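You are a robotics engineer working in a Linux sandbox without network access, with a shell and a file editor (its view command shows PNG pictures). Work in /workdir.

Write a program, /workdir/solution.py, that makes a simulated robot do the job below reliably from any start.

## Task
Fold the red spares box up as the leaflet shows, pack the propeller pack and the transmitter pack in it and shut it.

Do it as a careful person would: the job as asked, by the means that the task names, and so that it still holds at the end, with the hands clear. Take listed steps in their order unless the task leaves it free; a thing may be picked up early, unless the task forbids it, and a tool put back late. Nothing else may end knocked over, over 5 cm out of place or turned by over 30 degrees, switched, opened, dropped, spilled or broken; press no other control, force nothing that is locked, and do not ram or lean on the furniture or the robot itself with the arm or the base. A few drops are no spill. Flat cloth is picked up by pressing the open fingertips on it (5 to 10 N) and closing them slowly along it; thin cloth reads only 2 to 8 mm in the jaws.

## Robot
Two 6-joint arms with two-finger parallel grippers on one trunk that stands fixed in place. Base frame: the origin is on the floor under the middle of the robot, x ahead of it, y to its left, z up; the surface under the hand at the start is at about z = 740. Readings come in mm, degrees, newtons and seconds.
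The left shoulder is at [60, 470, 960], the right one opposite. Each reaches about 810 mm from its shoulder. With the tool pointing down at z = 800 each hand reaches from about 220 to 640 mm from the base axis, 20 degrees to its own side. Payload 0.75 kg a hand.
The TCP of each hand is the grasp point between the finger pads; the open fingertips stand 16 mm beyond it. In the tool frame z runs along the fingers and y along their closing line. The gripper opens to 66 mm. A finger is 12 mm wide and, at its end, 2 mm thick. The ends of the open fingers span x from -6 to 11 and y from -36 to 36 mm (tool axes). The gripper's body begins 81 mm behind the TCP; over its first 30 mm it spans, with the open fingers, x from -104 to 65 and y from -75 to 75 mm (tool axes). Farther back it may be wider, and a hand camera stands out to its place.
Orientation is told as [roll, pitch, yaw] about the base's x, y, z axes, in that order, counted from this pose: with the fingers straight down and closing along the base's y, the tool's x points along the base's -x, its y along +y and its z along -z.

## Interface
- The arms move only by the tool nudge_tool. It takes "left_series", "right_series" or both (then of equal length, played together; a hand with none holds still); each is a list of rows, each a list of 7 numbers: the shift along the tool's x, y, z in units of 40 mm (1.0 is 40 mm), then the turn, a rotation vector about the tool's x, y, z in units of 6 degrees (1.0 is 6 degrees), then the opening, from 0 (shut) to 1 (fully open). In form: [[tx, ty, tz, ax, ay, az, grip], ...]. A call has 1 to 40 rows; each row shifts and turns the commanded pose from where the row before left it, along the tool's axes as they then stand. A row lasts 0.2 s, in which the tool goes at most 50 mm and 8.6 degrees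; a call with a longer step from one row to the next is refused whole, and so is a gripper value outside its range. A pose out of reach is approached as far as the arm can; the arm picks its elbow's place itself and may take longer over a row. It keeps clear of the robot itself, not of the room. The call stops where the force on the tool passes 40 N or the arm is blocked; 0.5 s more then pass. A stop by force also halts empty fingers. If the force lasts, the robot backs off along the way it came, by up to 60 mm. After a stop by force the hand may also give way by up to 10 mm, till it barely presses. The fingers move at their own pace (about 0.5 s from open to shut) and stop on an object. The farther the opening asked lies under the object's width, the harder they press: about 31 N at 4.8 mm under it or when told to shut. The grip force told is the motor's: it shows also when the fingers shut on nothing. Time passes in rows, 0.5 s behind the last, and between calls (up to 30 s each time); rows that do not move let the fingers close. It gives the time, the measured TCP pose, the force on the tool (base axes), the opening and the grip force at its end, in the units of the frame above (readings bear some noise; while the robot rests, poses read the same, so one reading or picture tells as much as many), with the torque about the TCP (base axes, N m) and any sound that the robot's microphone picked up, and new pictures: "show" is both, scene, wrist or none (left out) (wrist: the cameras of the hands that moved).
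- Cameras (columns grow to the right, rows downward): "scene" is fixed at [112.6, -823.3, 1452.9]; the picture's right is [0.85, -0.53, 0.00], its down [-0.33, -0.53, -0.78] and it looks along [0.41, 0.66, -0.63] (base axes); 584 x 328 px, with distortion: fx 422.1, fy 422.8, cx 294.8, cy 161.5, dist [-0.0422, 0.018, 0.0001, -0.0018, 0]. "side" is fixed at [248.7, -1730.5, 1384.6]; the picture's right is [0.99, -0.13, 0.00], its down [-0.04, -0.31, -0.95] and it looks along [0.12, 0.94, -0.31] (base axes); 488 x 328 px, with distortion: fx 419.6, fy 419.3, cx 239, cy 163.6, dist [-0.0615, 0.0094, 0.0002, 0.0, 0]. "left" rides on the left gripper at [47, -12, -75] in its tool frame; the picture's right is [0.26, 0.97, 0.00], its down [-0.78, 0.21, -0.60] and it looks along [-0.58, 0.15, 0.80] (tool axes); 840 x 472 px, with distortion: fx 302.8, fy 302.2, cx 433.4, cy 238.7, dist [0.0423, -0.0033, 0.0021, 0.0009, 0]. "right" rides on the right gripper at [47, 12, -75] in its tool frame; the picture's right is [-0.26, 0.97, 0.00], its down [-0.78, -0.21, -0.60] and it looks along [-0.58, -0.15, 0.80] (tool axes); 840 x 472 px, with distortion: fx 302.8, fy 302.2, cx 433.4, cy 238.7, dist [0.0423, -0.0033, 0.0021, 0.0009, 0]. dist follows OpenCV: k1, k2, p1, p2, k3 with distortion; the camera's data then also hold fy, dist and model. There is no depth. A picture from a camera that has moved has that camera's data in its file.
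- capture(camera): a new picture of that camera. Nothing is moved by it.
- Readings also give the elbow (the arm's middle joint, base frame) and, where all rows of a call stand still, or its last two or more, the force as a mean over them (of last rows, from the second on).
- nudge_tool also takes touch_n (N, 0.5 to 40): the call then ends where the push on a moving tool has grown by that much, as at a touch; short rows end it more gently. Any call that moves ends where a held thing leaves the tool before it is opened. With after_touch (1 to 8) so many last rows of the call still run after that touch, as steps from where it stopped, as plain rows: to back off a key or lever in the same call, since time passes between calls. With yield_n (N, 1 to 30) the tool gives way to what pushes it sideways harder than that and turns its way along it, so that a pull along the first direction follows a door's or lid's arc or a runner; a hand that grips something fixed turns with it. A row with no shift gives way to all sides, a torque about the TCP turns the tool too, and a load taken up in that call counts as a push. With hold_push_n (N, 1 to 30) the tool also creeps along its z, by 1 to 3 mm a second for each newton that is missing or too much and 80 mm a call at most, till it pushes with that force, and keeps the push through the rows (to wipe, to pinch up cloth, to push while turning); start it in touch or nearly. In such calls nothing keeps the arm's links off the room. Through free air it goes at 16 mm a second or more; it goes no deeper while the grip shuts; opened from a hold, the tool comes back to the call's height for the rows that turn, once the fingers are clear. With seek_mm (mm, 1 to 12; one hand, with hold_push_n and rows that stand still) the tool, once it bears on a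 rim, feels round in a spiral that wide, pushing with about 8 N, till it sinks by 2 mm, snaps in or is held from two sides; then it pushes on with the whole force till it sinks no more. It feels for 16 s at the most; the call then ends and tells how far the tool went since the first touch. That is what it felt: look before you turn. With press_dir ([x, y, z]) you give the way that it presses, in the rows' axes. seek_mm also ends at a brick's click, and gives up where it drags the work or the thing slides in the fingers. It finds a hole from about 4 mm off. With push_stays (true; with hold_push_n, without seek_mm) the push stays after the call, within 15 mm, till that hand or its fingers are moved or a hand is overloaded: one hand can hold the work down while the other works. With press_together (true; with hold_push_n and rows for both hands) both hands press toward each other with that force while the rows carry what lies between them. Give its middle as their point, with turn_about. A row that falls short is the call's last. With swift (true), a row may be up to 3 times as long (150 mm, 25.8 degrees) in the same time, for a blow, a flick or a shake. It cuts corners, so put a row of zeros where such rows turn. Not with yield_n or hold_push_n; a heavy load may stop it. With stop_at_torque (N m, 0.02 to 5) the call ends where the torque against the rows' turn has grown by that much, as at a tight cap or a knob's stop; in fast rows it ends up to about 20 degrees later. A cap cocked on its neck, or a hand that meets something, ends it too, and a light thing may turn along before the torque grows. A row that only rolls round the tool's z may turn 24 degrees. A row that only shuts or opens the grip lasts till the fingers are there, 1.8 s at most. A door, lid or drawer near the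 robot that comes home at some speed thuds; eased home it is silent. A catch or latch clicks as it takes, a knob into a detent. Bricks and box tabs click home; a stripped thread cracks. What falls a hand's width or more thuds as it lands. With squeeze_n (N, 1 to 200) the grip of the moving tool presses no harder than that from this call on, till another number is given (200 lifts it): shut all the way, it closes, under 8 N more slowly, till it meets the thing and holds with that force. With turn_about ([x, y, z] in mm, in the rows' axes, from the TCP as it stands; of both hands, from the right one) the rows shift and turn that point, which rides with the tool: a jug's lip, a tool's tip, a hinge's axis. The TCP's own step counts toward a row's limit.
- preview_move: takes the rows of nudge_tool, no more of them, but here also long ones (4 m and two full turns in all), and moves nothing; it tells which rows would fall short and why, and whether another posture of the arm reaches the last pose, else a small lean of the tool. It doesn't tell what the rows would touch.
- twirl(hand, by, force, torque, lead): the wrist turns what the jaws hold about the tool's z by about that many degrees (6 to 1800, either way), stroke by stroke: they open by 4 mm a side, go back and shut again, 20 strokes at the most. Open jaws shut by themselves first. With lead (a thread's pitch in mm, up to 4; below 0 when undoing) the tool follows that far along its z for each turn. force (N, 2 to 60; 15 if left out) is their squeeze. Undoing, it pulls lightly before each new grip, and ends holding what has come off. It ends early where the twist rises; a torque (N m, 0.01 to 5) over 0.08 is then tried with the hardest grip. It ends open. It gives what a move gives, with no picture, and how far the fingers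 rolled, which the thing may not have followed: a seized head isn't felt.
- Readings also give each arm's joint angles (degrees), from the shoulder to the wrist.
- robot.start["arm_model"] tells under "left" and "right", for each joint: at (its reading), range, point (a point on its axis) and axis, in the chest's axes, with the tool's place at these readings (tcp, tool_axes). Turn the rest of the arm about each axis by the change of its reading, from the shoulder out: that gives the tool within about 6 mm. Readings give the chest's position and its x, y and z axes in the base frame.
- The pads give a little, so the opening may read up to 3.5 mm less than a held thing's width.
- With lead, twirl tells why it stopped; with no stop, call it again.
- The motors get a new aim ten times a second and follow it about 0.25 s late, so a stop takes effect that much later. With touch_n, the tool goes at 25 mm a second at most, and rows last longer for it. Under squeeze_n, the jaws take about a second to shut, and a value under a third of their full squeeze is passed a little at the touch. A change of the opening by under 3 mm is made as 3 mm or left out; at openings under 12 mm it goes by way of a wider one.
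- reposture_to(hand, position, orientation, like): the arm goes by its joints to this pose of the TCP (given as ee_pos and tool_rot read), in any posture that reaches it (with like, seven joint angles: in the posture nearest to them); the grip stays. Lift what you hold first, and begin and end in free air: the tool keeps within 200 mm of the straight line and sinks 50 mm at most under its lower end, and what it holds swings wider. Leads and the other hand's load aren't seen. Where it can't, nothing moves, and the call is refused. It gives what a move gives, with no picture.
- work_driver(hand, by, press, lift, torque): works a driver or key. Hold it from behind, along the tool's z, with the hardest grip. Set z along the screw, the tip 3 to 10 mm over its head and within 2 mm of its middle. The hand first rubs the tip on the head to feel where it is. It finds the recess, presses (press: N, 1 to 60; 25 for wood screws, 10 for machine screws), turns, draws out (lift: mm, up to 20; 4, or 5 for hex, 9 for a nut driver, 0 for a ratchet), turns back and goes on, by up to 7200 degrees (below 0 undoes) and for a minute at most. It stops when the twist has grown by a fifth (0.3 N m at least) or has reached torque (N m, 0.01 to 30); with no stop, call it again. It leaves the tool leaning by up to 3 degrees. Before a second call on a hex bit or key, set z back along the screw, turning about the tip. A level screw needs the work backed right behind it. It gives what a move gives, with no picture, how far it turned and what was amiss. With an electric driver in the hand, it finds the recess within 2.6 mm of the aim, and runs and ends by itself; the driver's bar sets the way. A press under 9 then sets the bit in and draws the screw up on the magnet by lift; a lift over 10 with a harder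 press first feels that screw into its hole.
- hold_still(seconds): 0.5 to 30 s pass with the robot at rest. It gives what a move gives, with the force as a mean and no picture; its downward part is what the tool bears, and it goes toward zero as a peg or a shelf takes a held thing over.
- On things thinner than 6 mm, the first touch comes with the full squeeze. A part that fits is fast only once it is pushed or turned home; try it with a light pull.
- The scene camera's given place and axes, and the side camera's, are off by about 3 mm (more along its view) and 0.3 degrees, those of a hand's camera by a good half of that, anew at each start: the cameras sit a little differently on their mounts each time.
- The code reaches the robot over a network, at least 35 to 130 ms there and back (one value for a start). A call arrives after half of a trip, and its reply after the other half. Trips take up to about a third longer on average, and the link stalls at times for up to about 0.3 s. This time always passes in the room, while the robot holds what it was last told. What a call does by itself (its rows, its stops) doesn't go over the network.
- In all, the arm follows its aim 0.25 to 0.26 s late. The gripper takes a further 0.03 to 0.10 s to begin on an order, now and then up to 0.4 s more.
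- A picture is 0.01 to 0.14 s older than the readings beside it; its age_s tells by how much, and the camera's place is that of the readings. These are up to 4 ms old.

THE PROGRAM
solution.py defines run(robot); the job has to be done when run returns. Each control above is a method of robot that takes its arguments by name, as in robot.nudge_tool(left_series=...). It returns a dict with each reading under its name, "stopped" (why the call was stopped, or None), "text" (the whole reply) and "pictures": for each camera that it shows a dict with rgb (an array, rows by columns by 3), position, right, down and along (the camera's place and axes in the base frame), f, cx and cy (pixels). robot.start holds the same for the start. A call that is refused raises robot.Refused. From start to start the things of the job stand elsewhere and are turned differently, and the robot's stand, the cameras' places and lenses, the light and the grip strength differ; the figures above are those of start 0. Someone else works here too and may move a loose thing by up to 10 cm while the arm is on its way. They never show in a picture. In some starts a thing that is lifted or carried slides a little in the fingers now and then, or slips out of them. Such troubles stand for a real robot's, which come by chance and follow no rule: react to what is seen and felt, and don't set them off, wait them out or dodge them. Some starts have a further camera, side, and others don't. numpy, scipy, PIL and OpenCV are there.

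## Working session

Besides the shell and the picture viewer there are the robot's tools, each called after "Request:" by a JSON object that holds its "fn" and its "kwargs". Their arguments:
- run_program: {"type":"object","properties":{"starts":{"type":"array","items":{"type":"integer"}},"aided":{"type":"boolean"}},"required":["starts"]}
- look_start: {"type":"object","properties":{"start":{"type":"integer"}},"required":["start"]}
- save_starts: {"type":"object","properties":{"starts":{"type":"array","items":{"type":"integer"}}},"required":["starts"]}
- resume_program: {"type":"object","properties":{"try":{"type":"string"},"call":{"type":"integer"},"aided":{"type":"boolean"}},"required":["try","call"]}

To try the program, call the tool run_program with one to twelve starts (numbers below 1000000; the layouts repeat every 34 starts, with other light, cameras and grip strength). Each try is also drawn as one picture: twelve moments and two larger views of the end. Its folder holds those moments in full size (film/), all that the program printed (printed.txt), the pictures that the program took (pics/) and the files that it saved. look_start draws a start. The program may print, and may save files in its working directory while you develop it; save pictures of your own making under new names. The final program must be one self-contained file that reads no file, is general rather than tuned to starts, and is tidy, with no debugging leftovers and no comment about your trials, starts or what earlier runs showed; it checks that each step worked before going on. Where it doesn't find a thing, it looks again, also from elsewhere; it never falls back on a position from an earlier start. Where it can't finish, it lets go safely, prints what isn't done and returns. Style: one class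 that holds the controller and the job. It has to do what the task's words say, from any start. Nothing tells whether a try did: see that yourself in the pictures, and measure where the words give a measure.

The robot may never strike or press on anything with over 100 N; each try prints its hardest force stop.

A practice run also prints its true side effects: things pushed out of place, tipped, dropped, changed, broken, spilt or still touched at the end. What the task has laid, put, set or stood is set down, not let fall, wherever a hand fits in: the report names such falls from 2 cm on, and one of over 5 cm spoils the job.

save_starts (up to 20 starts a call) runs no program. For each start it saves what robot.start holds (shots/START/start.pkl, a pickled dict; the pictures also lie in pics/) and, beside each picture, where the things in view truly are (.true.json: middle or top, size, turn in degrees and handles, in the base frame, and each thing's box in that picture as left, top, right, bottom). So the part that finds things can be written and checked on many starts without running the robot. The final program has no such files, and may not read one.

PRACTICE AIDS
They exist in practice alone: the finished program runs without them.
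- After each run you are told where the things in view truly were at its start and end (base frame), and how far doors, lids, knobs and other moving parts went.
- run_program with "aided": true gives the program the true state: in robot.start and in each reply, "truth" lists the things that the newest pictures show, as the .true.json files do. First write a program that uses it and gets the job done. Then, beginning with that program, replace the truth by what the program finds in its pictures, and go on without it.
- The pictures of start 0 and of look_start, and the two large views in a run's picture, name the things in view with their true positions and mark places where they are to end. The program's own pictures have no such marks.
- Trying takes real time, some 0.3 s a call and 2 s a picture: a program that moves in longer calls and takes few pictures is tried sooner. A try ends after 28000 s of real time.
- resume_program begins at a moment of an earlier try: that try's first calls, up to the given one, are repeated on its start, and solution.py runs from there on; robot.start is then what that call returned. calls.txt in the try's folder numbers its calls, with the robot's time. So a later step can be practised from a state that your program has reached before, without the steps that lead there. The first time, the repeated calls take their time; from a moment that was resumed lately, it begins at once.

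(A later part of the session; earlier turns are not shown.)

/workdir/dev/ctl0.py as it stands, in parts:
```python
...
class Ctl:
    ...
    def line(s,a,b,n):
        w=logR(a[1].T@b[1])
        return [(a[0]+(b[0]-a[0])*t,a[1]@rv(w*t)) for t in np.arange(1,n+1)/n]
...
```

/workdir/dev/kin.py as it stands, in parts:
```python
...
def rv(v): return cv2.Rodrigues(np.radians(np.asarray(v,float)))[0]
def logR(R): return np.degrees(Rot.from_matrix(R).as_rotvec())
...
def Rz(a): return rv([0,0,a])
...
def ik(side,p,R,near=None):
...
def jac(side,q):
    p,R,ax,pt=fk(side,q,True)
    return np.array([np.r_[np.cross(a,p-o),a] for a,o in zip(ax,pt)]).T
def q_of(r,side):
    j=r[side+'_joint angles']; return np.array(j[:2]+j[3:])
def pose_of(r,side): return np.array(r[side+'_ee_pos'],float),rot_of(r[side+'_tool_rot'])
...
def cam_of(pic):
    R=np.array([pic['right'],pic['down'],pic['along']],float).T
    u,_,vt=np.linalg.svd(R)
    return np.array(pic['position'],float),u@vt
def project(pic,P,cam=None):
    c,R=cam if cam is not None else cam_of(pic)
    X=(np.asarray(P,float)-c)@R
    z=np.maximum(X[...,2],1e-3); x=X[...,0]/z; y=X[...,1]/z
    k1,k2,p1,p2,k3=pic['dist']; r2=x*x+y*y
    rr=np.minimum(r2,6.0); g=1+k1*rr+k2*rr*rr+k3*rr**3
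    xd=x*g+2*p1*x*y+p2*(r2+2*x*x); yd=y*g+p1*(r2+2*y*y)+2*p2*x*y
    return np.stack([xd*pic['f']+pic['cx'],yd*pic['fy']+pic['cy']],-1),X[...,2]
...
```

```bash
cd /workdir; python3 - <<'EOF'
import sys; sys.path.insert(0,'dev')
from kin import *
import pickle
np.set_printoptions(suppress=True,precision=2,linewidth=200)
L=pickle.load(open('runs/005_start17/log.pkl','rb'))
prev={}
for cmd,r in L:
    for h in r.get('pictures',{}):
        q=q_of(r,h); qc=ik(h,*cmd[h],q)
        J=jac(h,q); J[:3]/=1000
        tau=J.T@np.r_[r[h+'_contact_force'],r[h+'_torque']]
        print(h[0],q.round(0),(q-qc),tau,np.sign(q-prev.get(h,q)).astype(int))
        prev[h]=q
EOF
```

```text
r [ 61.  37.  81. -42.  65.  38.] [ 0.1  -0.44  0.04  0.64  0.1  -0.08] [-1.44  0.71  3.26  0.65  2.04  0.02] [0 0 0 0 0 0]
r [ 66.  31.  83.  -0.  51. -38.] [-0.    0.11  0.92 -0.19 -0.46  0.43] [ 0.25  1.81  3.01  0.05  1.38 -0.  ] [ 1 -1  1  1 -1 -1]
r [ 61.  17. 116. -44.  34.  89.] [ 0.11  0.95 -0.11 -0.18 -0.6   0.18] [ 1.06  0.55 -2.02 -0.09 -1.56  0.03] [-1 -1  1 -1 -1  1]
r [56. 25. 79.  9. 70. 72.] [ 0.11 -0.61  0.44  0.18 -0.07 -0.61] [ 0.73  1.33  3.74 -0.11  2.17 -0.08] [-1  1 -1  1  1 -1]
r [ 51.   3. 117.  12.  33. -90.] [-0.04  0.76 -0.34  0.39  0.27 -0.27] [-0.22  0.02 -2.54  0.02 -1.43 -0.05] [-1 -1  1  1 -1 -1]
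r [54. 43. 49.  2. 84. 10.] [ 0.04 -0.61  0.54  0.08 -0.16 -0.51] [ 0.23  2.24  4.36 -0.07  3.15 -0.04] [ 1  1 -1 -1  1  1]
r [ 67.  23.  89. -10.  50. 125.] [-0.21  1.27 -0.36  0.03  0.14 -0.2 ] [-0.06  0.55 -1.68 -0.2  -1.34 -0.07] [ 1 -1  1 -1 -1  1]
r [53. 33. 70. 11. 74. -8.] [ 0.08 -0.83  0.65  0.38 -0.15  0.17] [ 0.69  1.51  4.1  -0.03  2.57  0.04] [-1  1 -1  1  1 -1]
r [36. 20. 99. 38. 51. 44.] [ 0.03  1.14 -0.22  0.5   0.48 -0.57] [-0.74  0.22 -2.6   0.27 -1.61 -0.06] [-1 -1  1  1 -1  1]
r [34. 32. 83. 29. 66. 39.] [ 0.11 -0.68  0.84  0.81 -0.41 -0.21] [ 1.32  0.81  3.34 -0.24  2.03  0.05] [-1  1 -1 -1  1 -1]
r [ 64.  25.  83.   4.  56. -56.] [-0.07  1.32 -0.21 -0.06  0.2   0.12] [-0.36 -0.44 -2.67 -0.   -1.64  0.04] [ 1 -1 -1 -1 -1 -1]
r [ 57.  32.  93.  40.  30. -80.] [ 0.08 -0.64 -0.71 -0.68  0.7   0.38] [-0.04 -1.87 -1.62  0.14 -0.28 -0.08] [-1  1  1  1 -1 -1]
r [ 58.  30.  90.   3.  60. -49.] [-0.11  1.23  0.51  0.03 -0.13 -0.27] [-0.21  2.2   1.64 -0.03  0.13  0.04] [ 1 -1 -1 -1  1  1]
r [ 62.  20. 103.  -5.  52. -14.] [ 0.    1.17 -0.6  -0.07  0.56 -0.07] [-0.01 -0.06 -2.69 -0.02 -1.54  0.03] [ 1 -1  1 -1 -1  1]
r [ 60.  34.  80. -18.  45. 110.] [-0.1  -0.74  0.4   0.26 -0.1  -0.3 ] [-0.17  1.1   3.46  0.33  1.9   0.  ] [-1  1 -1 -1 -1  1]
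r [ 50.  35.  85.  30.  56. -79.] [-0.19 -0.53  0.17  0.1   0.1   0.57] [ 0.28 -0.08  1.38 -0.12  1.    0.03] [-1  1  1  1  1 -1]
r [ 63.  17.  98. -10.  61. -72.] [ 0.05  0.89 -0.4  -0.05  0.14  0.19] [-0.25 -0.22 -2.91 -0.24 -1.85  0.05] [ 1 -1  1 -1  1  1]
r [ 61.  40.  65.  -3.  71. -18.] [ 0.16 -0.5   0.04 -0.02  0.45 -0.06] [ 0.02  1.18  3.78  0.02  2.57 -0.06] [-1  1 -1  1  1  1]
r [ 47.  27. 100.  43.  44. -40.] [ 0.26  1.21 -0.56 -0.45  0.42  0.81] [-0.63 -0.2  -2.96  0.45 -1.51 -0.03] [-1 -1  1  1 -1 -1]
r [ 59.  22.  92.  -7.  60. 100.] [ 0.12 -0.7   0.11 -0.05  0.29  0.23] [-0.26  0.7   3.18  0.06  1.78  0.  ] [ 1 -1 -1 -1  1  1]
r [ 44.  36.  65.  32.  72. -98.] [ 0.12 -0.66  0.58  0.12 -0.24  0.21] [ 1.49  1.52  3.72 -0.39  2.44  0.03] [-1  1 -1  1  1 -1]
r [ 60.  32.  91. -22.  61.  -6.] [-0.18 -0.71 -0.28  0.17 -0.22 -0.43] [-0.08 -0.7   0.26  0.07  0.31  0.02] [ 1 -1  1 -1 -1  1]
r [ 62.  36.  88. -37.  43.  46.] [-0.07 -0.42  0.13  0.35  0.58 -0.22] [-1.18  0.11  2.51  0.26  1.85  0.05] [ 1  1 -1 -1 -1  1]
r [ 49.  21.  94. -13.  54. -77.] [ 0.37  1.22  0.06 -0.12  0.07  0.64] [-0.07  1.96  1.03  0.11 -0.14  0.03] [-1 -1  1  1  1 -1]
l [ 67.  33.  71. -11.  51.  57.] [-0.03 -0.14  0.27 -0.71  0.28  0.03] [-1.32  1.07  3.79 -0.06  2.58  0.  ] [0 0 0 0 0 0]
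l [ 47.  39.  75.  19.  76. -23.] [ 0.02 -0.21  0.03 -0.23 -0.12  0.1 ] [ 0.82  0.85  3.55 -0.19  2.33  0.05] [-1  1  1  1  1 -1]
l [ 59.  37.  66. -11.  75. 121.] [-0.15 -0.05 -0.19 -0.16  0.27 -0.28] [-1.14  1.66  3.93 -0.03  2.47 -0.01] [ 1 -1 -1 -1 -1  1]
l [ 60.  32.  80.  -4.  62. -53.] [ 0.15  1.7   0.18 -0.77  0.06  0.34] [ 0.37  2.46  2.21  0.14  0.53 -0.01] [ 1 -1  1  1 -1 -1]
l [ 66.  26. 101. -32.  31. 123.] [-0.24  0.03 -0.3  -0.59  0.14 -0.04] [-0.4  -0.27  0.73  0.1   0.37  0.05] [ 1 -1  1 -1 -1  1]
l [ 60.  32.  85. -19.  27. -51.] [ 0.07 -0.12  0.01 -0.38  0.39 -0.13] [-0.96 -0.1   2.77  0.1   1.61  0.06] [-1  1 -1  1 -1 -1]
l [ 57.  32.  97. -42.  31. 142.] [ 0.01 -0.1  -1.   -0.41  0.46 -0.  ] [ 0.26 -1.63 -1.86 -0.33 -0.43 -0.05] [-1  1  1 -1  1  1]
l [ 58.  53.  52.  -4.  73. -22.] [-0.18  0.17 -0.3  -0.39  0.15  0.41] [-0.17  2.33  4.59  0.12  3.23  0.02] [ 1  1 -1  1  1 -1]
l [ 58.  67.  27.   1.  70. -39.] [ 0.09  1.41 -2.6  -0.51  1.81  0.17] [ 0.14  2.5   3.98 -0.03  3.81  0.01] [-1  1 -1  1 -1 -1]
l [51. 55. 44.  2. 83. 76.] [ 0.18  2.84 -1.52 -0.69  0.41 -0.03] [ 0.31 -1.23 -4.2   0.1  -3.96 -0.03] [-1 -1  1  1  1  1]
l [ 54.  61.  36.   9.  71. -61.] [ 0.08  0.73 -1.66 -0.75  1.17  0.45] [0.69 1.38 3.08 0.01 2.92 0.  ] [ 1  1 -1  1 -1 -1]
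l [58. 52. 60. 26. 68. 94.] [-0.02  2.56 -1.2  -1.1   0.52  0.29] [-1.59 -0.72 -3.88  0.1  -3.14 -0.02] [ 1 -1  1  1 -1  1]
l [ 45.  55.  29.  23. 105.  36.] [ 0.17  1.08 -2.31 -0.36  1.19  0.94] [ 1.26  1.76  2.89 -0.06  2.79  0.04] [-1  1 -1 -1  1 -1]
l [57. 64. 35. 24. 51. 36.] [-0.05  0.77 -1.7  -1.18  1.7   1.09] [ 1.05  0.82  3.12 -0.01  3.27  0.04] [ 1  1  1  1 -1  1]
l [ 64.  43.  63. -11.  56. -16.] [ 0.03  2.39 -1.1  -0.86  0.87  0.57] [ 0.47  1.13 -1.37  0.15 -1.69  0.06] [ 1 -1  1 -1  1 -1]
l [ 74.  56.  34. -19.  91. 127.] [-0.03  0.62 -0.98 -0.81  0.58 -0.33] [-0.68  0.58  1.57 -0.11  1.67 -0.07] [ 1  1 -1 -1  1  1]
l [52. 47. 49.  4. 75. 36.] [ 0.29  0.26 -0.9  -0.73  0.85  0.51] [ 0.55  2.    4.46 -0.05  3.43 -0.08] [-1 -1  1  1 -1 -1]
l [ 58.  33.  94.   1.  54. -69.] [-0.13  1.95 -0.83 -0.86  0.5   0.75] [-0.58  0.16 -2.91 -0.14 -1.93  0.05] [ 1 -1  1 -1 -1 -1]
l [ 61.  47.  51.  -2.  72. -39.] [ 0.05 -0.08 -0.08 -0.88  0.26  0.22] [-0.3   2.06  4.57 -0.01  3.37 -0.01] [ 1  1 -1 -1  1  1]
l [ 48.  49.  58.  29.  59. -62.] [ 0.06 -0.08 -1.39 -1.5   0.96  1.38] [-0.01 -1.91 -1.04  0.14  0.04 -0.06] [-1  1  1  1 -1 -1]
l [ 56.  49.  66.  10.  51. -54.] [-0.09  2.22 -1.45 -1.17  1.2   0.82] [-0.21 -0.33 -3.36  0.15 -2.4  -0.01] [ 1 -1  1 -1 -1  1]
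l [52. 39. 66. -3. 76. 78.] [ 0.26  2.15  0.02 -0.92  0.09  0.09] [ 0.64  2.15  0.82  0.19 -0.46 -0.02] [-1 -1  1 -1  1  1]
l [ 60.  48.  48.   2.  68. -48.] [-0.01  0.29 -0.58 -1.27  0.55  0.68] [ 0.02  2.62  4.59 -0.13  3.27 -0.04] [ 1  1 -1  1 -1 -1]
l [43. 29. 81. 28. 51. 27.] [ 0.31  2.   -1.31 -1.28  0.88  0.48] [-0.52  0.01 -3.31  0.26 -2.24 -0.09] [-1 -1  1  1 -1  1]
```

```bash
cd /workdir; python3 - <<'EOF'
import sys; sys.path.insert(0,'dev')
from kin import *
import pickle
L=pickle.load(open('runs/005_start17/log.pkl','rb'))
ims=[]
for cmd,r in L:
    for h,p in r.get('pictures',{}).items():
        ims.append(cv2.resize(p['rgb'][...,::-1],None,fx=.33,fy=.33,interpolation=cv2.INTER_AREA))
for j,s in enumerate(ims): cv2.putText(s,str(j),(5,20),0,0.7,(0,255,255),2)
cv2.imwrite('view/a.png',np.vstack([np.hstack(ims[r*6:r*6+6]) for r in range(8)]))
EOF
```

```text
(no output)
```

View /workdir/view/a.png

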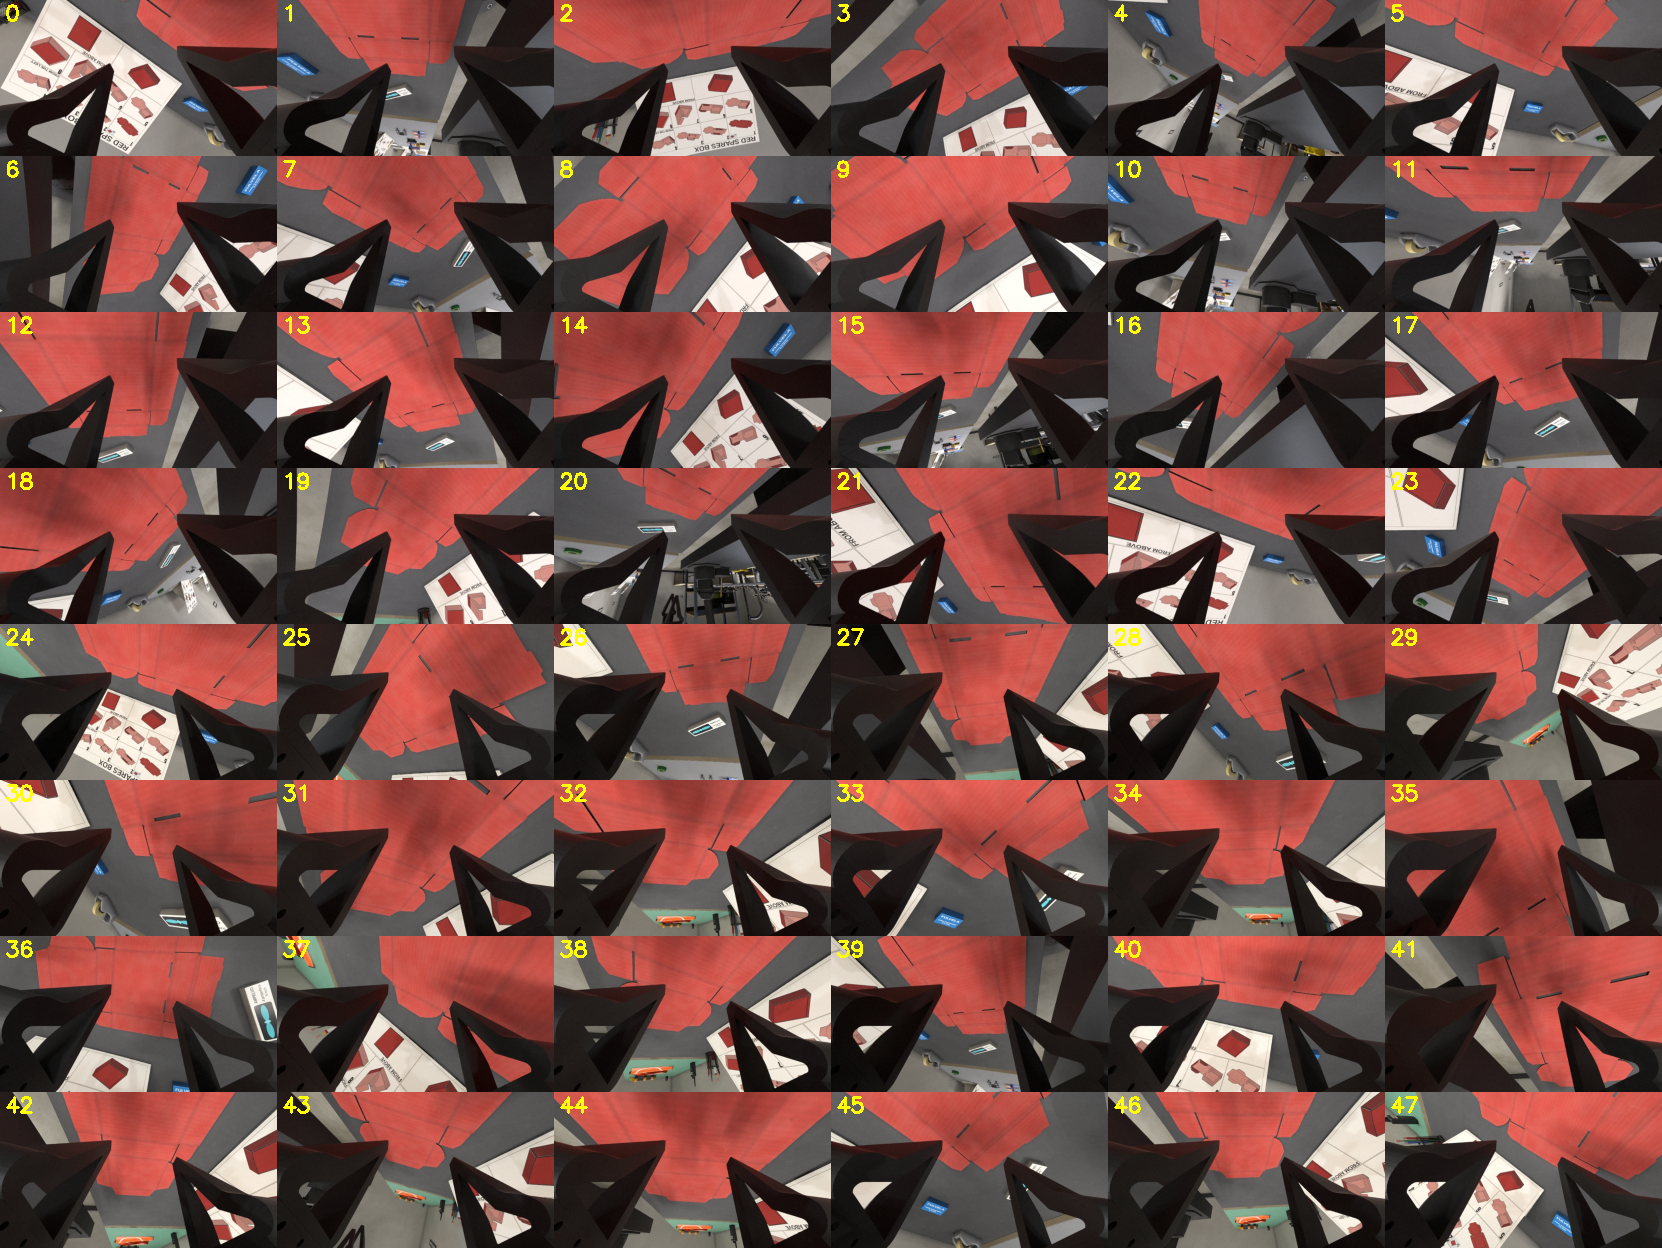

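```bash
cd /workdir; cat > dev/truth.py <<'EOF'
import json,glob,pickle,numpy as np
def truth(i):
    T={}
    for f in glob.glob(f'/workdir/shots/{i}/pics/*.true.json'):
        for t in json.load(open(f))['things']: T[t['name'].replace('red spares ','').replace('box ','')]=t
    return T
def boxpose(T):
    b=T['box']; c=np.array(b['centre'][:2],float)
    d=np.array(T['lid']['centre'][:2])-np.array(T['inner wall']['centre'][:2])
    return c,np.degrees(np.arctan2(d[1],d[0]))-90
def start(i): return pickle.load(open(f'/workdir/shots/{i}/start.pkl','rb'))
EOF
python3 - <<'EOF'
import sys; sys.path.insert(0,'dev')
from kin import *; from truth import *
S=2.0
u,v=np.meshgrid(np.arange(-210,350,1/S),np.arange(-160,160,1/S))  # u=Y, v=X
ref=None; acc=[]
for i in [0,25,22,14,28,31,17,11,1,3,5,12,21,30,18]:
    d=start(i); c,yaw=boxpose(truth(i)); p=d['pictures']['scene']
    P=np.stack([v,u,np.full_like(u,742.5)],-1)@Rz(yaw).T+[*c,0]
    uv,_=project(p,P)
    im=cv2.remap(p['rgb'].astype(np.float32),uv[...,0].astype(np.float32),uv[...,1].astype(np.float32),cv2.INTER_CUBIC)
    red=np.clip((im[...,0]-im[...,1])/(im[...,0]+im[...,1]+5)/0.4,0,1).astype(np.float32)
    if ref is None: ref=red
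    W=np.eye(2,3,dtype=np.float32)
    _,W=cv2.findTransformECC(cv2.GaussianBlur(ref,(0,0),3),cv2.GaussianBlur(red,(0,0),3),W,cv2.MOTION_EUCLIDEAN)
    print(i,W[:,2]/S,np.degrees(W[0,1]))
    im=cv2.warpAffine(im,W,im.shape[1::-1],flags=cv2.INTER_LINEAR|cv2.WARP_INVERSE_MAP)
    acc.append(im/np.median(im[200:400,300:500,0])*200)
m=np.median(acc,0).clip(0,255).astype(np.uint8)[...,::-1].copy()
m=cv2.resize(m,None,fx=1.5,fy=1.5,interpolation=cv2.INTER_CUBIC)
for y in range(-200,350,50): cv2.line(m,((y+210)*3,0),((y+210)*3,15),(0,255,255)); cv2.putText(m,str(y),((y+210)*3,28),0,.5,(0,255,255))
for x in range(-150,160,50): cv2.line(m,(0,(x+160)*3),(15,(x+160)*3),(0,255,255)); cv2.putText(m,str(x),(15,(x+160)*3),0,.5,(0,255,255))
cv2.imwrite('view/a.png',m)
EOF
```

```text
0 [ 2.0936744e-08 -4.3066425e-08] -1.0040053e-08
25 [-0.8940926  2.0802329] 0.21750829
22 [-5.8453417  3.8514814] 0.17515166
14 [-4.822113  -0.7957654] -0.021681942
28 [ 3.8820124 10.827693 ] 0.37243202
31 [-1.0063446  1.3043025] 0.1962668
17 [ 1.8717276 -6.666578 ] -0.19927406
11 [-2.6880293  -0.69531393] 0.27309683
1 [-0.42266524  5.9129887 ] 0.08597949
3 [2.9938323 4.823259 ] -0.12677036
5 [1.3423162 8.676842 ] -0.35386813
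12 [ 3.9195678  -0.16039102] 0.5208978
21 [-0.34126806  8.040054  ] 0.31699547
30 [-15.763254    -0.85385424] 0.49837145
18 [-10.033658   4.57736 ] 0.079198584
```

View /workdir/view/a.png

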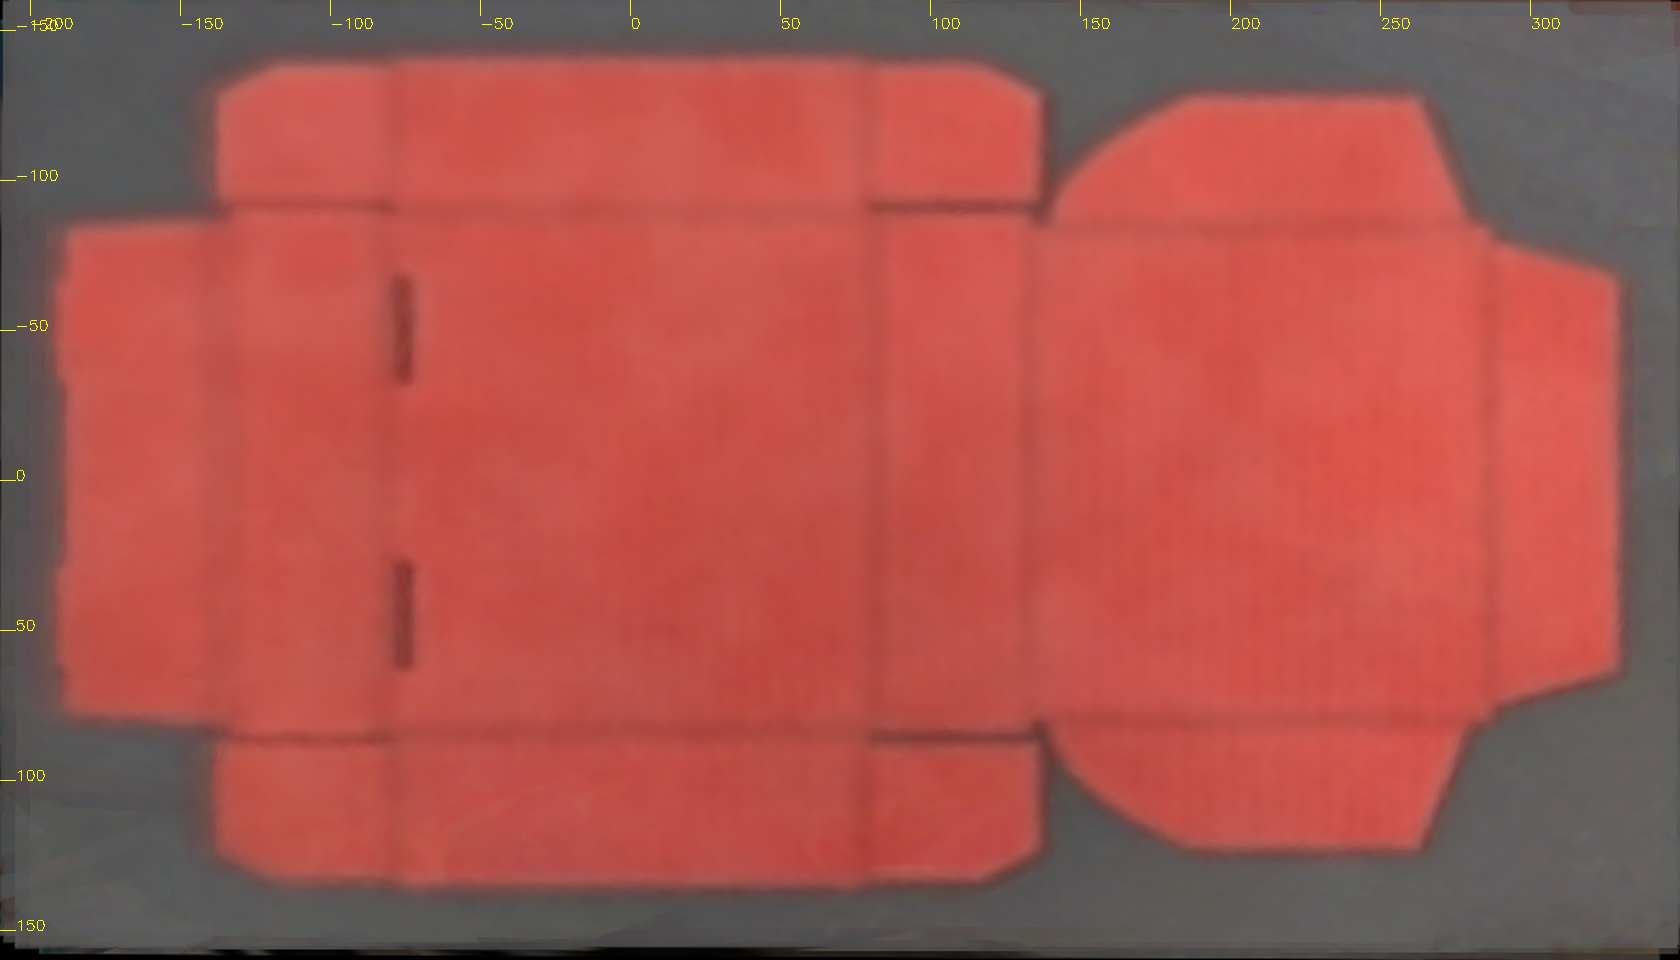

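```bash
cd /workdir; cat > dev/flat.py <<'EOF'
from kin import *
from scipy.ndimage import map_coordinates
from scipy.optimize import least_squares
HALF=[(0,-187.5),(32,-187.5),(33,-190.3),(63,-190.3),(64,-187.5),(80.5,-187.5),(83,-139.4),(83,-132.5),(88.5,-132.5),(88.5,-137.3),(126,-137.3),(136,-118),(136,-78.2),(137.7,-78.2),(137.7,78.2),(136,78.2),(136,118),(126,137.3),(88.5,137.3),(88.5,132.5),(82,132.5),(82,139),(96,146),(107,156),(125.5,184),(125.5,263),(82,279),(82,285.6),(78,285.6),(65,329.5),(0,329.5)]
OUT=np.array(HALF+[(-x,y) for x,y in HALF[-2:0:-1]],float)
SLOT=np.array([(30,-79),(30,-72.5),(66,-72.5),(66,-79)],float)
def samples(step=4):
    P=[];N=[]
    for poly in (OUT,SLOT,(SLOT*[-1,1])[::-1]):
        for a,b in zip(poly,np.roll(poly,-1,0)):
            L=np.linalg.norm(b-a)
            if L<8: continue
            n=int(L/step); d=(b-a)/L
            for t in np.linspace(3,L-3,n): P.append(a+d*t); N.append([d[1],-d[0]])
    return np.array(P),np.array(N)
SP,SN=samples()
def redness(rgb):
    f=rgb.astype(np.float32); return f[...,0]-0.5*(f[...,1]+f[...,2])
def fitcam(pic,T,cam,ranges=(30,20,12,6,4,3),prior=(0.1,0.25),ret=False):
    """T=(R,t) box pose. returns camera pose"""
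    red=cv2.GaussianBlur(redness(pic['rgb']),(0,0),0.7); lum=cv2.GaussianBlur(pic['rgb'].astype(np.float32).mean(2),(0,0),1)
    H,W=red.shape; x=np.zeros(6); c0,R0_=cam
    def C(x): return c0+x[:3],rv(x[3:])@R0_
    for rg in ranges:
        c,R=C(x); cb=T[0].T@(c-T[1])
        facing=((cb[:2]-SP)*SN).sum(1)>0
        P=np.c_[SP,np.where(facing,0,2.8)]@T[0].T+T[1]; Nn=np.c_[SN,0*SN[:,0]]@T[0].T; Tn=np.cross(Nn,[0,0,1])
        uv,z=project(pic,P,(c,R)); t=project(pic,P+Tn*.1,(c,R))[0]-uv; n=np.c_[-t[:,1],t[:,0]]; n/=np.linalg.norm(n,axis=1)[:,None]+1e-9
        n*=np.sign(((project(pic,P+Nn*.1,(c,R))[0]-uv)*n).sum(1))[:,None]
        ok=(z>20)&(uv[:,0]>3)&(uv[:,0]<W-4)&(uv[:,1]>3)&(uv[:,1]<H-4)
        s=np.arange(-rg-2,rg+2.1,.5); Q=uv[:,None]+s[None,:,None]*n[:,None]
        pr=map_coordinates(red,[Q[...,1],Q[...,0]],order=1,mode='nearest'); pl=map_coordinates(lum,[Q[...,1],Q[...,0]],order=1,mode='nearest')
        g=pr[:,:-4]-pr[:,4:]; g=g*(pl[:,np.minimum(np.arange(g.shape[1])+8,len(s)-1)]>45)
        k=(g*(1-0.3*np.abs(s[2:-2])/(rg+1))).argmax(1); i=np.arange(len(k)); ok&=(g[i,k]>25)&(k>0)&(k<g.shape[1]-1)
        k=np.clip(k,1,g.shape[1]-2); den=g[i,k-1]-2*g[i,k]+g[i,k+1]
        d=s[2:-2][k]+.5*np.clip(.5*(g[i,k-1]-g[i,k+1])/np.where(den<0,den,-1e9),-1,1)
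        tg=uv+n*d[:,None]
        f=lambda x: np.r_[((project(pic,P[ok],C(x))[0]-tg[ok])*n[ok]).sum(1),x[:3]*prior[0],x[3:]*prior[1]]
        sol=least_squares(f,x,loss='cauchy',f_scale=max(rg/5,.7)); x=sol.x
    r=f(x)[:-6]; cov=np.linalg.inv(sol.jac.T@sol.jac)
    return C(x),r,ok,cov
EOF
python3 - <<'EOF'
import sys; sys.path.insert(0,'dev')
from flat import *
import pickle
np.set_printoptions(suppress=True,precision=1,linewidth=200)
L=pickle.load(open('runs/005_start17/log.pkl','rb'))
T=(Rz(180),np.array([361,-15,740.]))
S=3.0
u,v=np.meshgrid(np.arange(-210,350,1/S),np.arange(-160,160,1/S))
acc=[];res=[]
for cmd,r in L:
    for h,p in r.get('pictures',{}).items():
        cam=cam_of(p); cf,rr,ok,cov=fitcam(p,T,cam)
        pm,Rm=pose_of(r,h); D=cf[1]@cam[1].T; tcp=cf[0]+D@(pm-cam[0])
        good=np.median(np.abs(rr))<0.8 and ok.sum()>60
        print(h[0],ok.sum(),round(np.median(np.abs(rr)),2),'dtcp',tcp-pm,'drot',logR(D),'sd',np.sqrt(np.diag(cov)))
        res.append((h,q_of(r,h),pm,Rm,cam,cf,cov,good))
        if good:
            P=np.stack([v,u,np.full_like(u,2.8)],-1)@T[0].T+T[1]
            uv,z=project(p,P,cf)
            im=cv2.remap(p['rgb'].astype(np.float32),uv[...,0].astype(np.float32),uv[...,1].astype(np.float32),cv2.INTER_LINEAR)
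            w=(im.mean(2)>50)*(z>0)*((cf[0][2]-740)/np.linalg.norm(P-cf[0],axis=2))**2/np.maximum(z,30)**4*1e8
            acc.append((im*w[...,None],w)); acc=[(sum(a[0] for a in acc),sum(a[1] for a in acc))]
pickle.dump(res,open('dev/cal17.pkl','wb'))
m=(acc[0][0]/(acc[0][1][...,None]+1e-9)).clip(0,255).astype(np.uint8)[...,::-1].copy()
cv2.imwrite('view/mosaic.png',m)
cv2.polylines(m,[((OUT[:,::-1]+[210,160])*S*16).astype(np.int32)],True,(0,255,255),1,cv2.LINE_AA,4)
cv2.imwrite('view/a.png',m)
EOF
```

```text
r 49 0.08 dtcp [ 5.9 -1.2  2.1] drot [ 0.  -1.4 -1.2] sd [5.6 6.3 3.3 1.  1.3 0.9]
r 161 0.31 dtcp [ 2.2  1.3 -0.8] drot [-1.5 -0.  -1.1] sd [1.4 0.7 1.1 0.2 0.3 0.2]
r 156 0.2 dtcp [ 5.  -0.5  0.7] drot [-0.3 -1.  -1.2] sd [1.  0.9 0.7 0.1 0.2 0.1]
r 246 0.26 dtcp [ 1.8 -2.6 -2.1] drot [-1.6 -0.1 -1.1] sd [0.9 0.6 0.4 0.1 0.2 0. ]
r 208 0.15 dtcp [ 0.8  1.4 -0.7] drot [-1.2  0.8 -0.6] sd [1.2 0.7 0.9 0.2 0.2 0.1]
r 192 0.22 dtcp [ 1.6  0.3 -0.9] drot [-1.9 -0.5 -1.6] sd [1.4 1.  0.4 0.2 0.3 0.1]
r 238 0.14 dtcp [ 2.3 -2.7 -1.4] drot [-0.9 -0.3 -1.2] sd [0.8 0.5 0.7 0.1 0.2 0.1]
r 192 0.22 dtcp [ 1.2  0.6 -1. ] drot [-2.1 -0.2 -1.2] sd [1.3 0.8 0.4 0.1 0.2 0.1]
r 214 0.17 dtcp [ 1.8 -1.  -2.4] drot [-1.1  1.8 -0. ] sd [1.1 0.3 0.1 0.1 0.2 0. ]
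r 157 0.2 dtcp [ 1.1 -1.8 -2.3] drot [-1.6  1.2 -0.4] sd [0.8 0.5 0.1 0.1 0.2 0. ]
r 170 0.26 dtcp [3.1 1.8 0.8] drot [-2.   0.3 -0.9] sd [2.1 0.9 1.5 0.2 0.3 0.2]
r 149 0.33 dtcp [-0.2  2.6 -0.2] drot [-1.4  1.4  0.3] sd [2.  0.5 0.8 0.1 0.3 0.3]
r 170 0.17 dtcp [ 2.8 -0.5 -0.4] drot [-1.6 -0.1 -0.9] sd [0.7 0.7 0.4 0.1 0.1 0.1]
r 213 0.23 dtcp [ 3.6 -0.1 -0.4] drot [-1.3 -0.3 -1.1] sd [0.5 0.6 0.4 0.1 0.1 0.1]
r 136 0.13 dtcp [ 2.  -1.8 -1.6] drot [-0.7 -0.5 -1.3] sd [1.3 0.8 0.8 0.1 0.3 0.1]
r 151 0.14 dtcp [ 0.4 -0.5 -1. ] drot [-1.6  0.9 -0.2] sd [1.3 0.4 0.5 0.1 0.2 0.2]
r 207 0.22 dtcp [3.1 0.6 0.6] drot [-1.3 -0.4 -1.2] sd [0.8 0.7 0.6 0.1 0.1 0.1]
r 158 0.19 dtcp [ 2.6  0.6 -0.4] drot [-1.7 -0.4 -1.5] sd [1.5 0.9 0.5 0.1 0.3 0.2]
r 161 0.19 dtcp [-0.   0.8 -1.5] drot [-1.2  1.3  0.1] sd [1.3 1.  0.5 0.1 0.2 0.2]
r 177 0.15 dtcp [ 2.2 -3.7  0.3] drot [-0.9 -0.5 -1.1] sd [0.9 0.4 0.5 0.1 0.2 0.1]
r 156 0.2 dtcp [ 1.7  2.3 -1.8] drot [-2.2  1.2 -0. ] sd [2.6 1.1 0.9 0.2 0.3 0.3]
r 170 0.19 dtcp [ 4.6 -0.1  0.9] drot [-0.9 -1.  -1.3] sd [1.1 0.7 0.4 0.1 0.2 0.1]
r 102 0.13 dtcp [ 1.7 -0.1  1.3] drot [-0.2 -1.4 -1. ] sd [2.7 3.2 1.2 0.5 0.6 0.7]
r 201 0.18 dtcp [ 2.8  0.3 -0.1] drot [-1.1 -0.1 -1.2] sd [1.  0.4 0.4 0.1 0.2 0.1]
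l 178 0.2 dtcp [-0.9  4.3 -0.6] drot [-2.7  3.6  4.1] sd [1.5 0.9 1.  0.1 0.3 0.1]
l 214 0.17 dtcp [-0.1 -3.3  6.6] drot [-2.1  2.8  5.2] sd [0.7 0.3 0.2 0.1 0.1 0.1]
l 153 0.32 dtcp [-1.9  1.6  0.3] drot [-2.8  3.1  4.6] sd [2.9 0.7 0.3 0.2 0.5 0.3]
l 232 0.16 dtcp [-0.7  3.9  2.4] drot [-2.6  3.5  5. ] sd [0.9 0.2 0.3 0.1 0.2 0.1]
l 143 0.16 dtcp [ 2.4  5.6 -1.8] drot [-2.5  2.9  5.6] sd [0.9 0.6 0.7 0.1 0.2 0.2]
l 144 0.13 dtcp [4.3 7.7 1.4] drot [-3.1  3.9  4.9] sd [2.2 0.8 1.7 0.2 0.2 0.3]
l 86 0.14 dtcp [-1.4  8.1 -0.8] drot [-3.8  1.6  4.7] sd [1.5 0.5 0.9 0.2 0.4 0.2]
l 174 0.18 dtcp [-1.6  1.8  1.9] drot [-2.6  3.1  4.6] sd [0.7 0.2 0.1 0.  0.1 0.1]
l 135 0.13 dtcp [-0.2  3.3  3.4] drot [-2.7  3.7  4. ] sd [1.  0.4 0.4 0.1 0.2 0.1]
l 144 0.26 dtcp [-2.1 -0.2  3.3] drot [-2.7  2.4  4.1] sd [1.  0.4 0.3 0.1 0.2 0.1]
l 140 0.14 dtcp [0.8 3.1 4.7] drot [-2.7  3.6  4.1] sd [0.9 0.9 0.3 0.1 0.2 0.1]
l 46 0.11 dtcp [ 1.  -7.1 10.2] drot [-1.   1.7  4.5] sd [8.  8.1 4.1 1.6 2.1 0.8]
l 211 0.18 dtcp [-0.2  1.   7.1] drot [-2.3  2.7  3.1] sd [0.9 0.5 0.3 0.1 0.2 0. ]
l 101 0.2 dtcp [2.1 0.8 9.6] drot [-1.6  4.1  4.7] sd [2.7 2.1 2.1 0.5 0.4 0.5]
l 166 0.09 dtcp [-0.7  3.6  1.1] drot [-2.6  3.6  4.6] sd [1.  0.5 0.3 0.1 0.2 0.1]
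l 190 0.2 dtcp [-1.6  2.1 -1.2] drot [-2.   3.4  3.5] sd [0.8 0.7 0.7 0.1 0.2 0.1]
l 149 0.35 dtcp [-2.4  1.   2.8] drot [-2.9  2.7  4. ] sd [1.5 0.5 0.5 0.1 0.3 0.1]
l 223 0.29 dtcp [-3.5  0.6 -0.7] drot [-2.5  2.5  6.3] sd [0.5 0.1 0.4 0.1 0.1 0.1]
l 167 0.12 dtcp [-1.3  2.6  2.5] drot [-2.6  3.5  4.2] sd [1.1 1.  0.3 0.1 0.2 0.1]
l 181 0.14 dtcp [4.5 2.5 7.9] drot [-2.7  3.9  4.5] sd [0.8 0.4 0.5 0.1 0.1 0.1]
l 141 0.08 dtcp [2.5 3.9 4.1] drot [-2.6  3.6  5.1] sd [0.8 1.  0.1 0.1 0.1 0.1]
l 137 0.17 dtcp [-5.4  0.9  2. ] drot [-3.2  1.8  4.1] sd [3.  1.9 0.6 0.4 0.5 0.4]
l 171 0.14 dtcp [-0.2  2.4  3.6] drot [-2.6  3.8  3.9] sd [1.1 0.4 0.3 0.1 0.2 0.1]
l 157 0.11 dtcp [-0.3  1.3  5.8] drot [-3.1  2.3  4.6] sd [2.  0.6 0.7 0.1 0.4 0.1]
```

View /workdir/view/a.png

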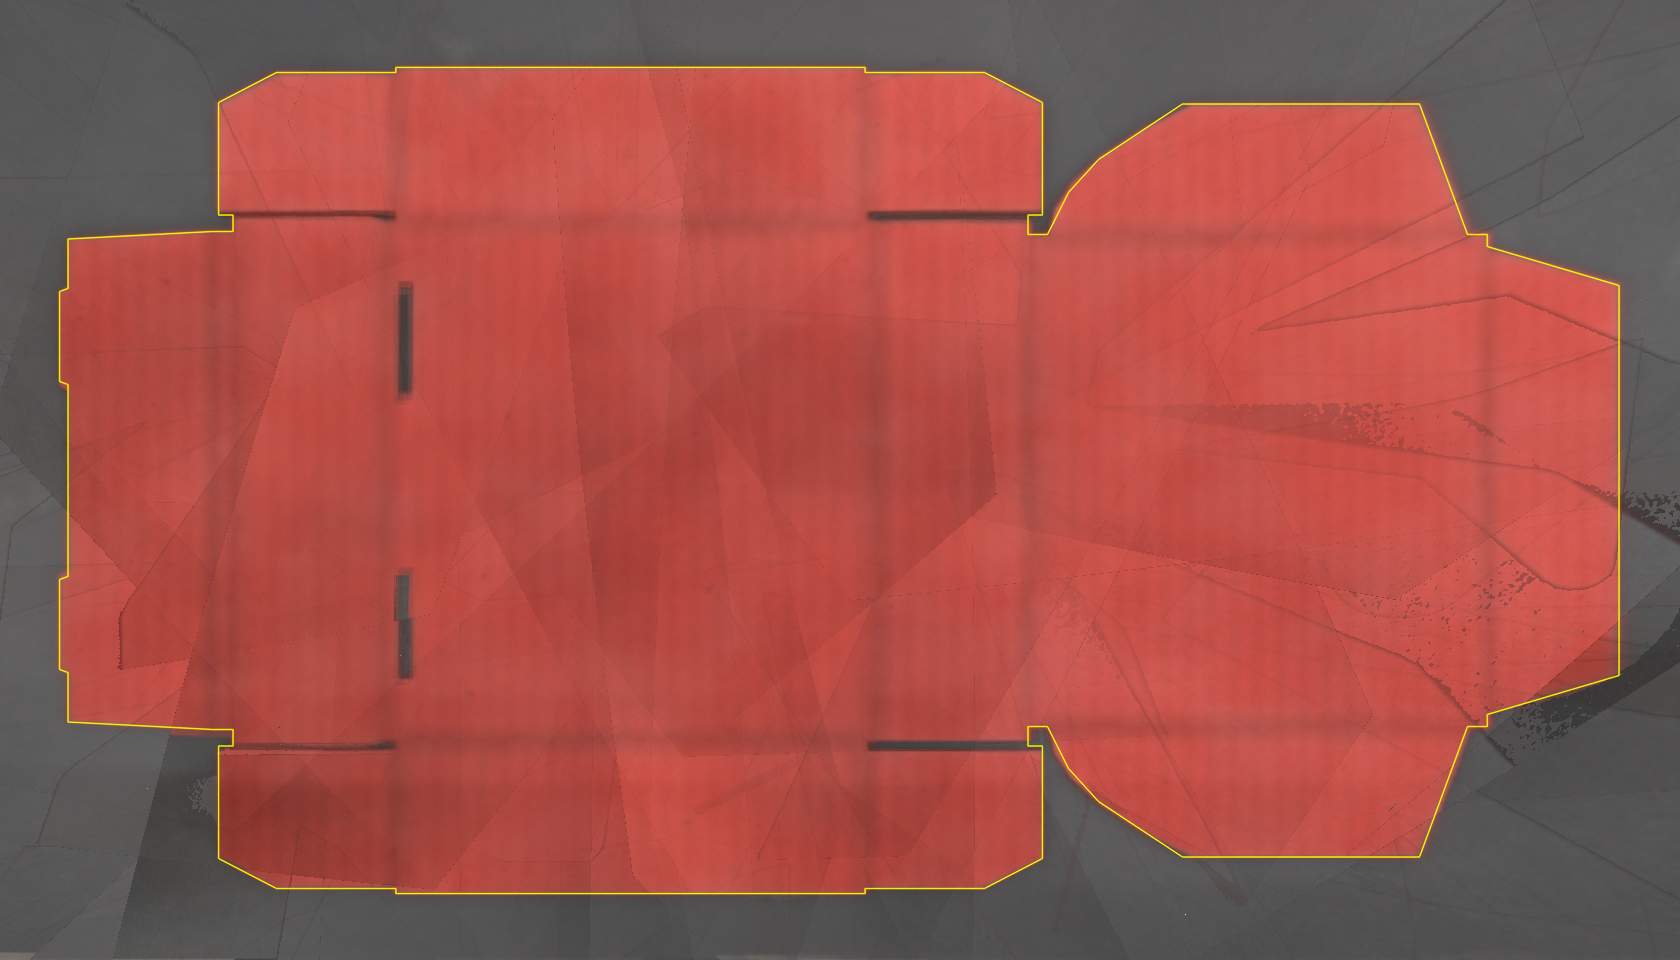

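```bash
cd /workdir; cat > dev/fitcal.py <<'EOF'
import sys; sys.path.insert(0,'dev')
from flat import *
import pickle
np.set_printoptions(suppress=True,precision=2,linewidth=200)
res=pickle.load(open('dev/cal17.pkl','rb'))
def grav(h,q):
    p,R,ax,pt=fk(h,q,True)
    ms=[(1,0.8,(pt[1]+pt[2])/2),(2,0.35,pt[2]*.7+pt[3]*.3),(3,0.42,pt[2]*.25+pt[3]*.75),(4,.12,pt[3]+50*R[:,2]),(5,.85,pt[3]+105*R[:,2]-10*R[:,0])]
    return np.array([sum(np.cross((c-pt[j])/1000,[0,0,-9.81*m])@ax[j] for k,m,c in ms if k>=j) for j in range(6)])
for h in ('right','left'):
    D=[r for r in res if r[0]==h and r[-1]]
    G=[grav(h,r[1]) for r in D]; qs=np.array([r[1] for r in D]); sg=np.sign(np.diff(qs,axis=0,prepend=qs[:1]))
    for name,use in (('off',[0]),('off+cam',[0,1]),('off+cam+grav',[0,1,2]),('+dir',[0,1,2,3]),('off+cam+signgrav',[0,1,4]),('+grav+signgrav',[0,1,2,4]),('off+cam+gain',[0,1,5]),('all',[0,1,2,3,4,5])):
        def f(x,raw=False):
            X=np.zeros((6,6)); X[use]=x.reshape(-1,6); out=[];rw=[]
            for r,g,s in zip(D,G,sg):
                _,q,pm,Rm,cam,cf,cov,_=r
                p0,R0_=fk(h,q); p1,R1=fk(h,q+X[0]+X[2]*g+X[3]*s+X[4]*np.tanh(g/0.03)+X[5]*(q-qs.mean(0))/50)
                R1=R1@rv(X[1][3:]); p1=p1+R1@X[1][:3]
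                Dm=R1@R0_.T; c=p1+Dm@(cam[0]-p0); Rc=Dm@cam[1]
                e=np.r_[c-cf[0],logR(Rc@cf[1].T)]
                Lw=np.linalg.cholesky(np.linalg.inv(cov*.25+np.diag([.5,.5,.5,.1,.1,.1])**2))
                out.append(Lw.T@e); rw.append(np.r_[e[:3]+np.cross(np.radians(e[3:]),pm-cam[0]),e[3:]])
            return np.array(rw) if raw else np.r_[np.concatenate(out),x*.2]
        s=least_squares(f,np.zeros(6*len(use)),loss='soft_l1')
        print(h,name,'cost',round(s.cost),'mad',np.median(np.abs(f(s.x,True)),0)*1.48); print(s.x.reshape(-1,6))
EOF
python3 dev/fitcal.py
```

```text
right off cost 106 mad [0.93 2.13 0.84 0.22 0.23 0.19]
[[ 0.17  0.81 -1.28 -1.21  1.55  1.83]]
right off+cam cost 70 mad [0.93 1.   0.43 0.17 0.2  0.1 ]
[[ 0.18  0.7  -1.05 -1.22  1.43  0.92]
 [-1.36 -0.9  -0.35 -0.09  0.05  0.92]]
right off+cam+grav cost 68 mad [0.8  1.09 0.43 0.18 0.2  0.09]
[[ 0.19  0.95 -1.12 -1.22  1.41  0.92]
 [-1.25 -0.92 -0.58 -0.08  0.06  0.92]
 [ 0.   -0.03  0.01 -0.22 -0.05  0.35]]
right +dir cost 67 mad [0.82 1.   0.34 0.17 0.19 0.11]
[[ 0.19  0.9  -1.04 -1.22  1.42  0.92]
 [-1.26 -0.97 -0.42 -0.07  0.06  0.92]
 [-0.   -0.02 -0.01 -0.24  0.14  0.59]
 [-0.01  0.01  0.02 -0.03  0.04 -0.04]]
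right off+cam+signgrav cost 69 mad [0.86 0.94 0.43 0.17 0.2  0.1 ]
[[ 0.19  0.35 -0.52 -1.22  1.41  0.92]
 [-1.33 -0.93 -0.38 -0.08  0.06  0.92]
 [ 0.    0.35 -0.52 -0.03  0.02  0.03]]
right +grav+signgrav cost 67 mad [0.87 1.12 0.42 0.16 0.19 0.09]
[[ 0.19  0.47 -0.56 -1.23  1.4   0.92]
 [-1.24 -0.91 -0.58 -0.08  0.06  0.93]
 [-0.   -0.03  0.01 -0.31 -0.05  0.09]
 [-0.    0.47 -0.56  0.03  0.01  0.01]]
right off+cam+gain cost 67 mad [0.75 0.98 0.35 0.19 0.17 0.09]
[[ 0.19  0.74 -1.09 -1.22  1.45  0.93]
 [-1.3  -0.93 -0.41 -0.08  0.04  0.93]
 [ 0.05 -0.02  0.13  0.08  0.17 -0.01]]
right all cost 63 mad [0.9  0.66 0.51 0.13 0.19 0.09]
[[ 0.19 -0.66 -0.06 -1.24  1.45  0.93]
 [-1.23 -1.01  0.14 -0.07  0.08  0.93]
 [-0.    0.26 -0.26 -0.76  0.53  1.06]
 [-0.01  0.02  0.01 -0.02  0.02 -0.04]
 [-0.   -0.66 -0.06  0.04  0.    0.02]
 [ 0.09 -1.17  0.17 -0.26  0.24 -0.01]]
left off cost 125 mad [1.77 1.56 0.81 0.16 0.21 0.2 ]
[[-1.29 -0.77  1.04  4.03 -0.63  2.28]]
left off+cam cost 100 mad [1.56 1.07 0.75 0.14 0.23 0.14]
[[-1.3  -0.81  0.9   3.93 -0.41  1.15]
 [ 0.98 -0.25  0.91  0.08 -0.19 -1.15]]
left off+cam+grav cost 94 mad [1.4  1.12 0.64 0.15 0.29 0.12]
[[-1.3  -1.2   0.56  3.94 -0.45  1.16]
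 [ 0.87 -0.1   1.49  0.07 -0.21 -1.16]
 [-0.    0.03  0.11  0.1   0.23 -2.93]]
left +dir cost 91 mad [1.51 1.07 0.58 0.16 0.3  0.13]
[[-1.29 -1.27  0.55  3.94 -0.47  1.16]
 [ 0.89 -0.11  1.61  0.09 -0.21 -1.16]
 [-0.    0.03  0.11  0.01  0.31 -2.46]
 [ 0.   -0.02  0.   -0.06  0.03 -0.05]]
left off+cam+signgrav cost 98 mad [1.43 1.03 0.76 0.15 0.26 0.17]
[[-1.29 -0.41  0.45  3.92 -0.43  1.16]
 [ 1.   -0.14  1.    0.08 -0.19 -1.16]
 [-0.   -0.41  0.45 -0.    0.03 -0.11]]
left +grav+signgrav cost 93 mad [1.35 1.04 0.67 0.14 0.3  0.14]
[[-1.29 -0.6   0.27  3.93 -0.45  1.16]
 [ 0.89 -0.12  1.48  0.08 -0.2  -1.16]
 [ 0.    0.03  0.11  0.3   0.23 -1.49]
 [ 0.   -0.6   0.27 -0.05 -0.01 -0.07]]
left off+cam+gain cost 92 mad [1.24 0.9  0.76 0.14 0.27 0.15]
[[-1.29 -0.98  1.09  3.93 -0.46  1.15]
 [ 0.94 -0.12  1.6   0.08 -0.19 -1.15]
 [ 0.07 -0.17 -0.37 -0.11 -0.28 -0.04]]
left all cost 86 mad [1.16 1.14 0.8  0.17 0.29 0.17]
[[-1.29  0.27  0.22  3.92 -0.63  1.16]
 [ 0.69 -0.31  1.19  0.11 -0.25 -1.16]
 [ 0.   -0.16  0.17  1.    0.64 -1.99]
 [-0.   -0.01  0.03 -0.04  0.02 -0.07]
 [-0.    0.27  0.22 -0.04 -0.02 -0.15]
 [ 0.04  0.41 -0.23  0.58  0.09  0.05]]
```

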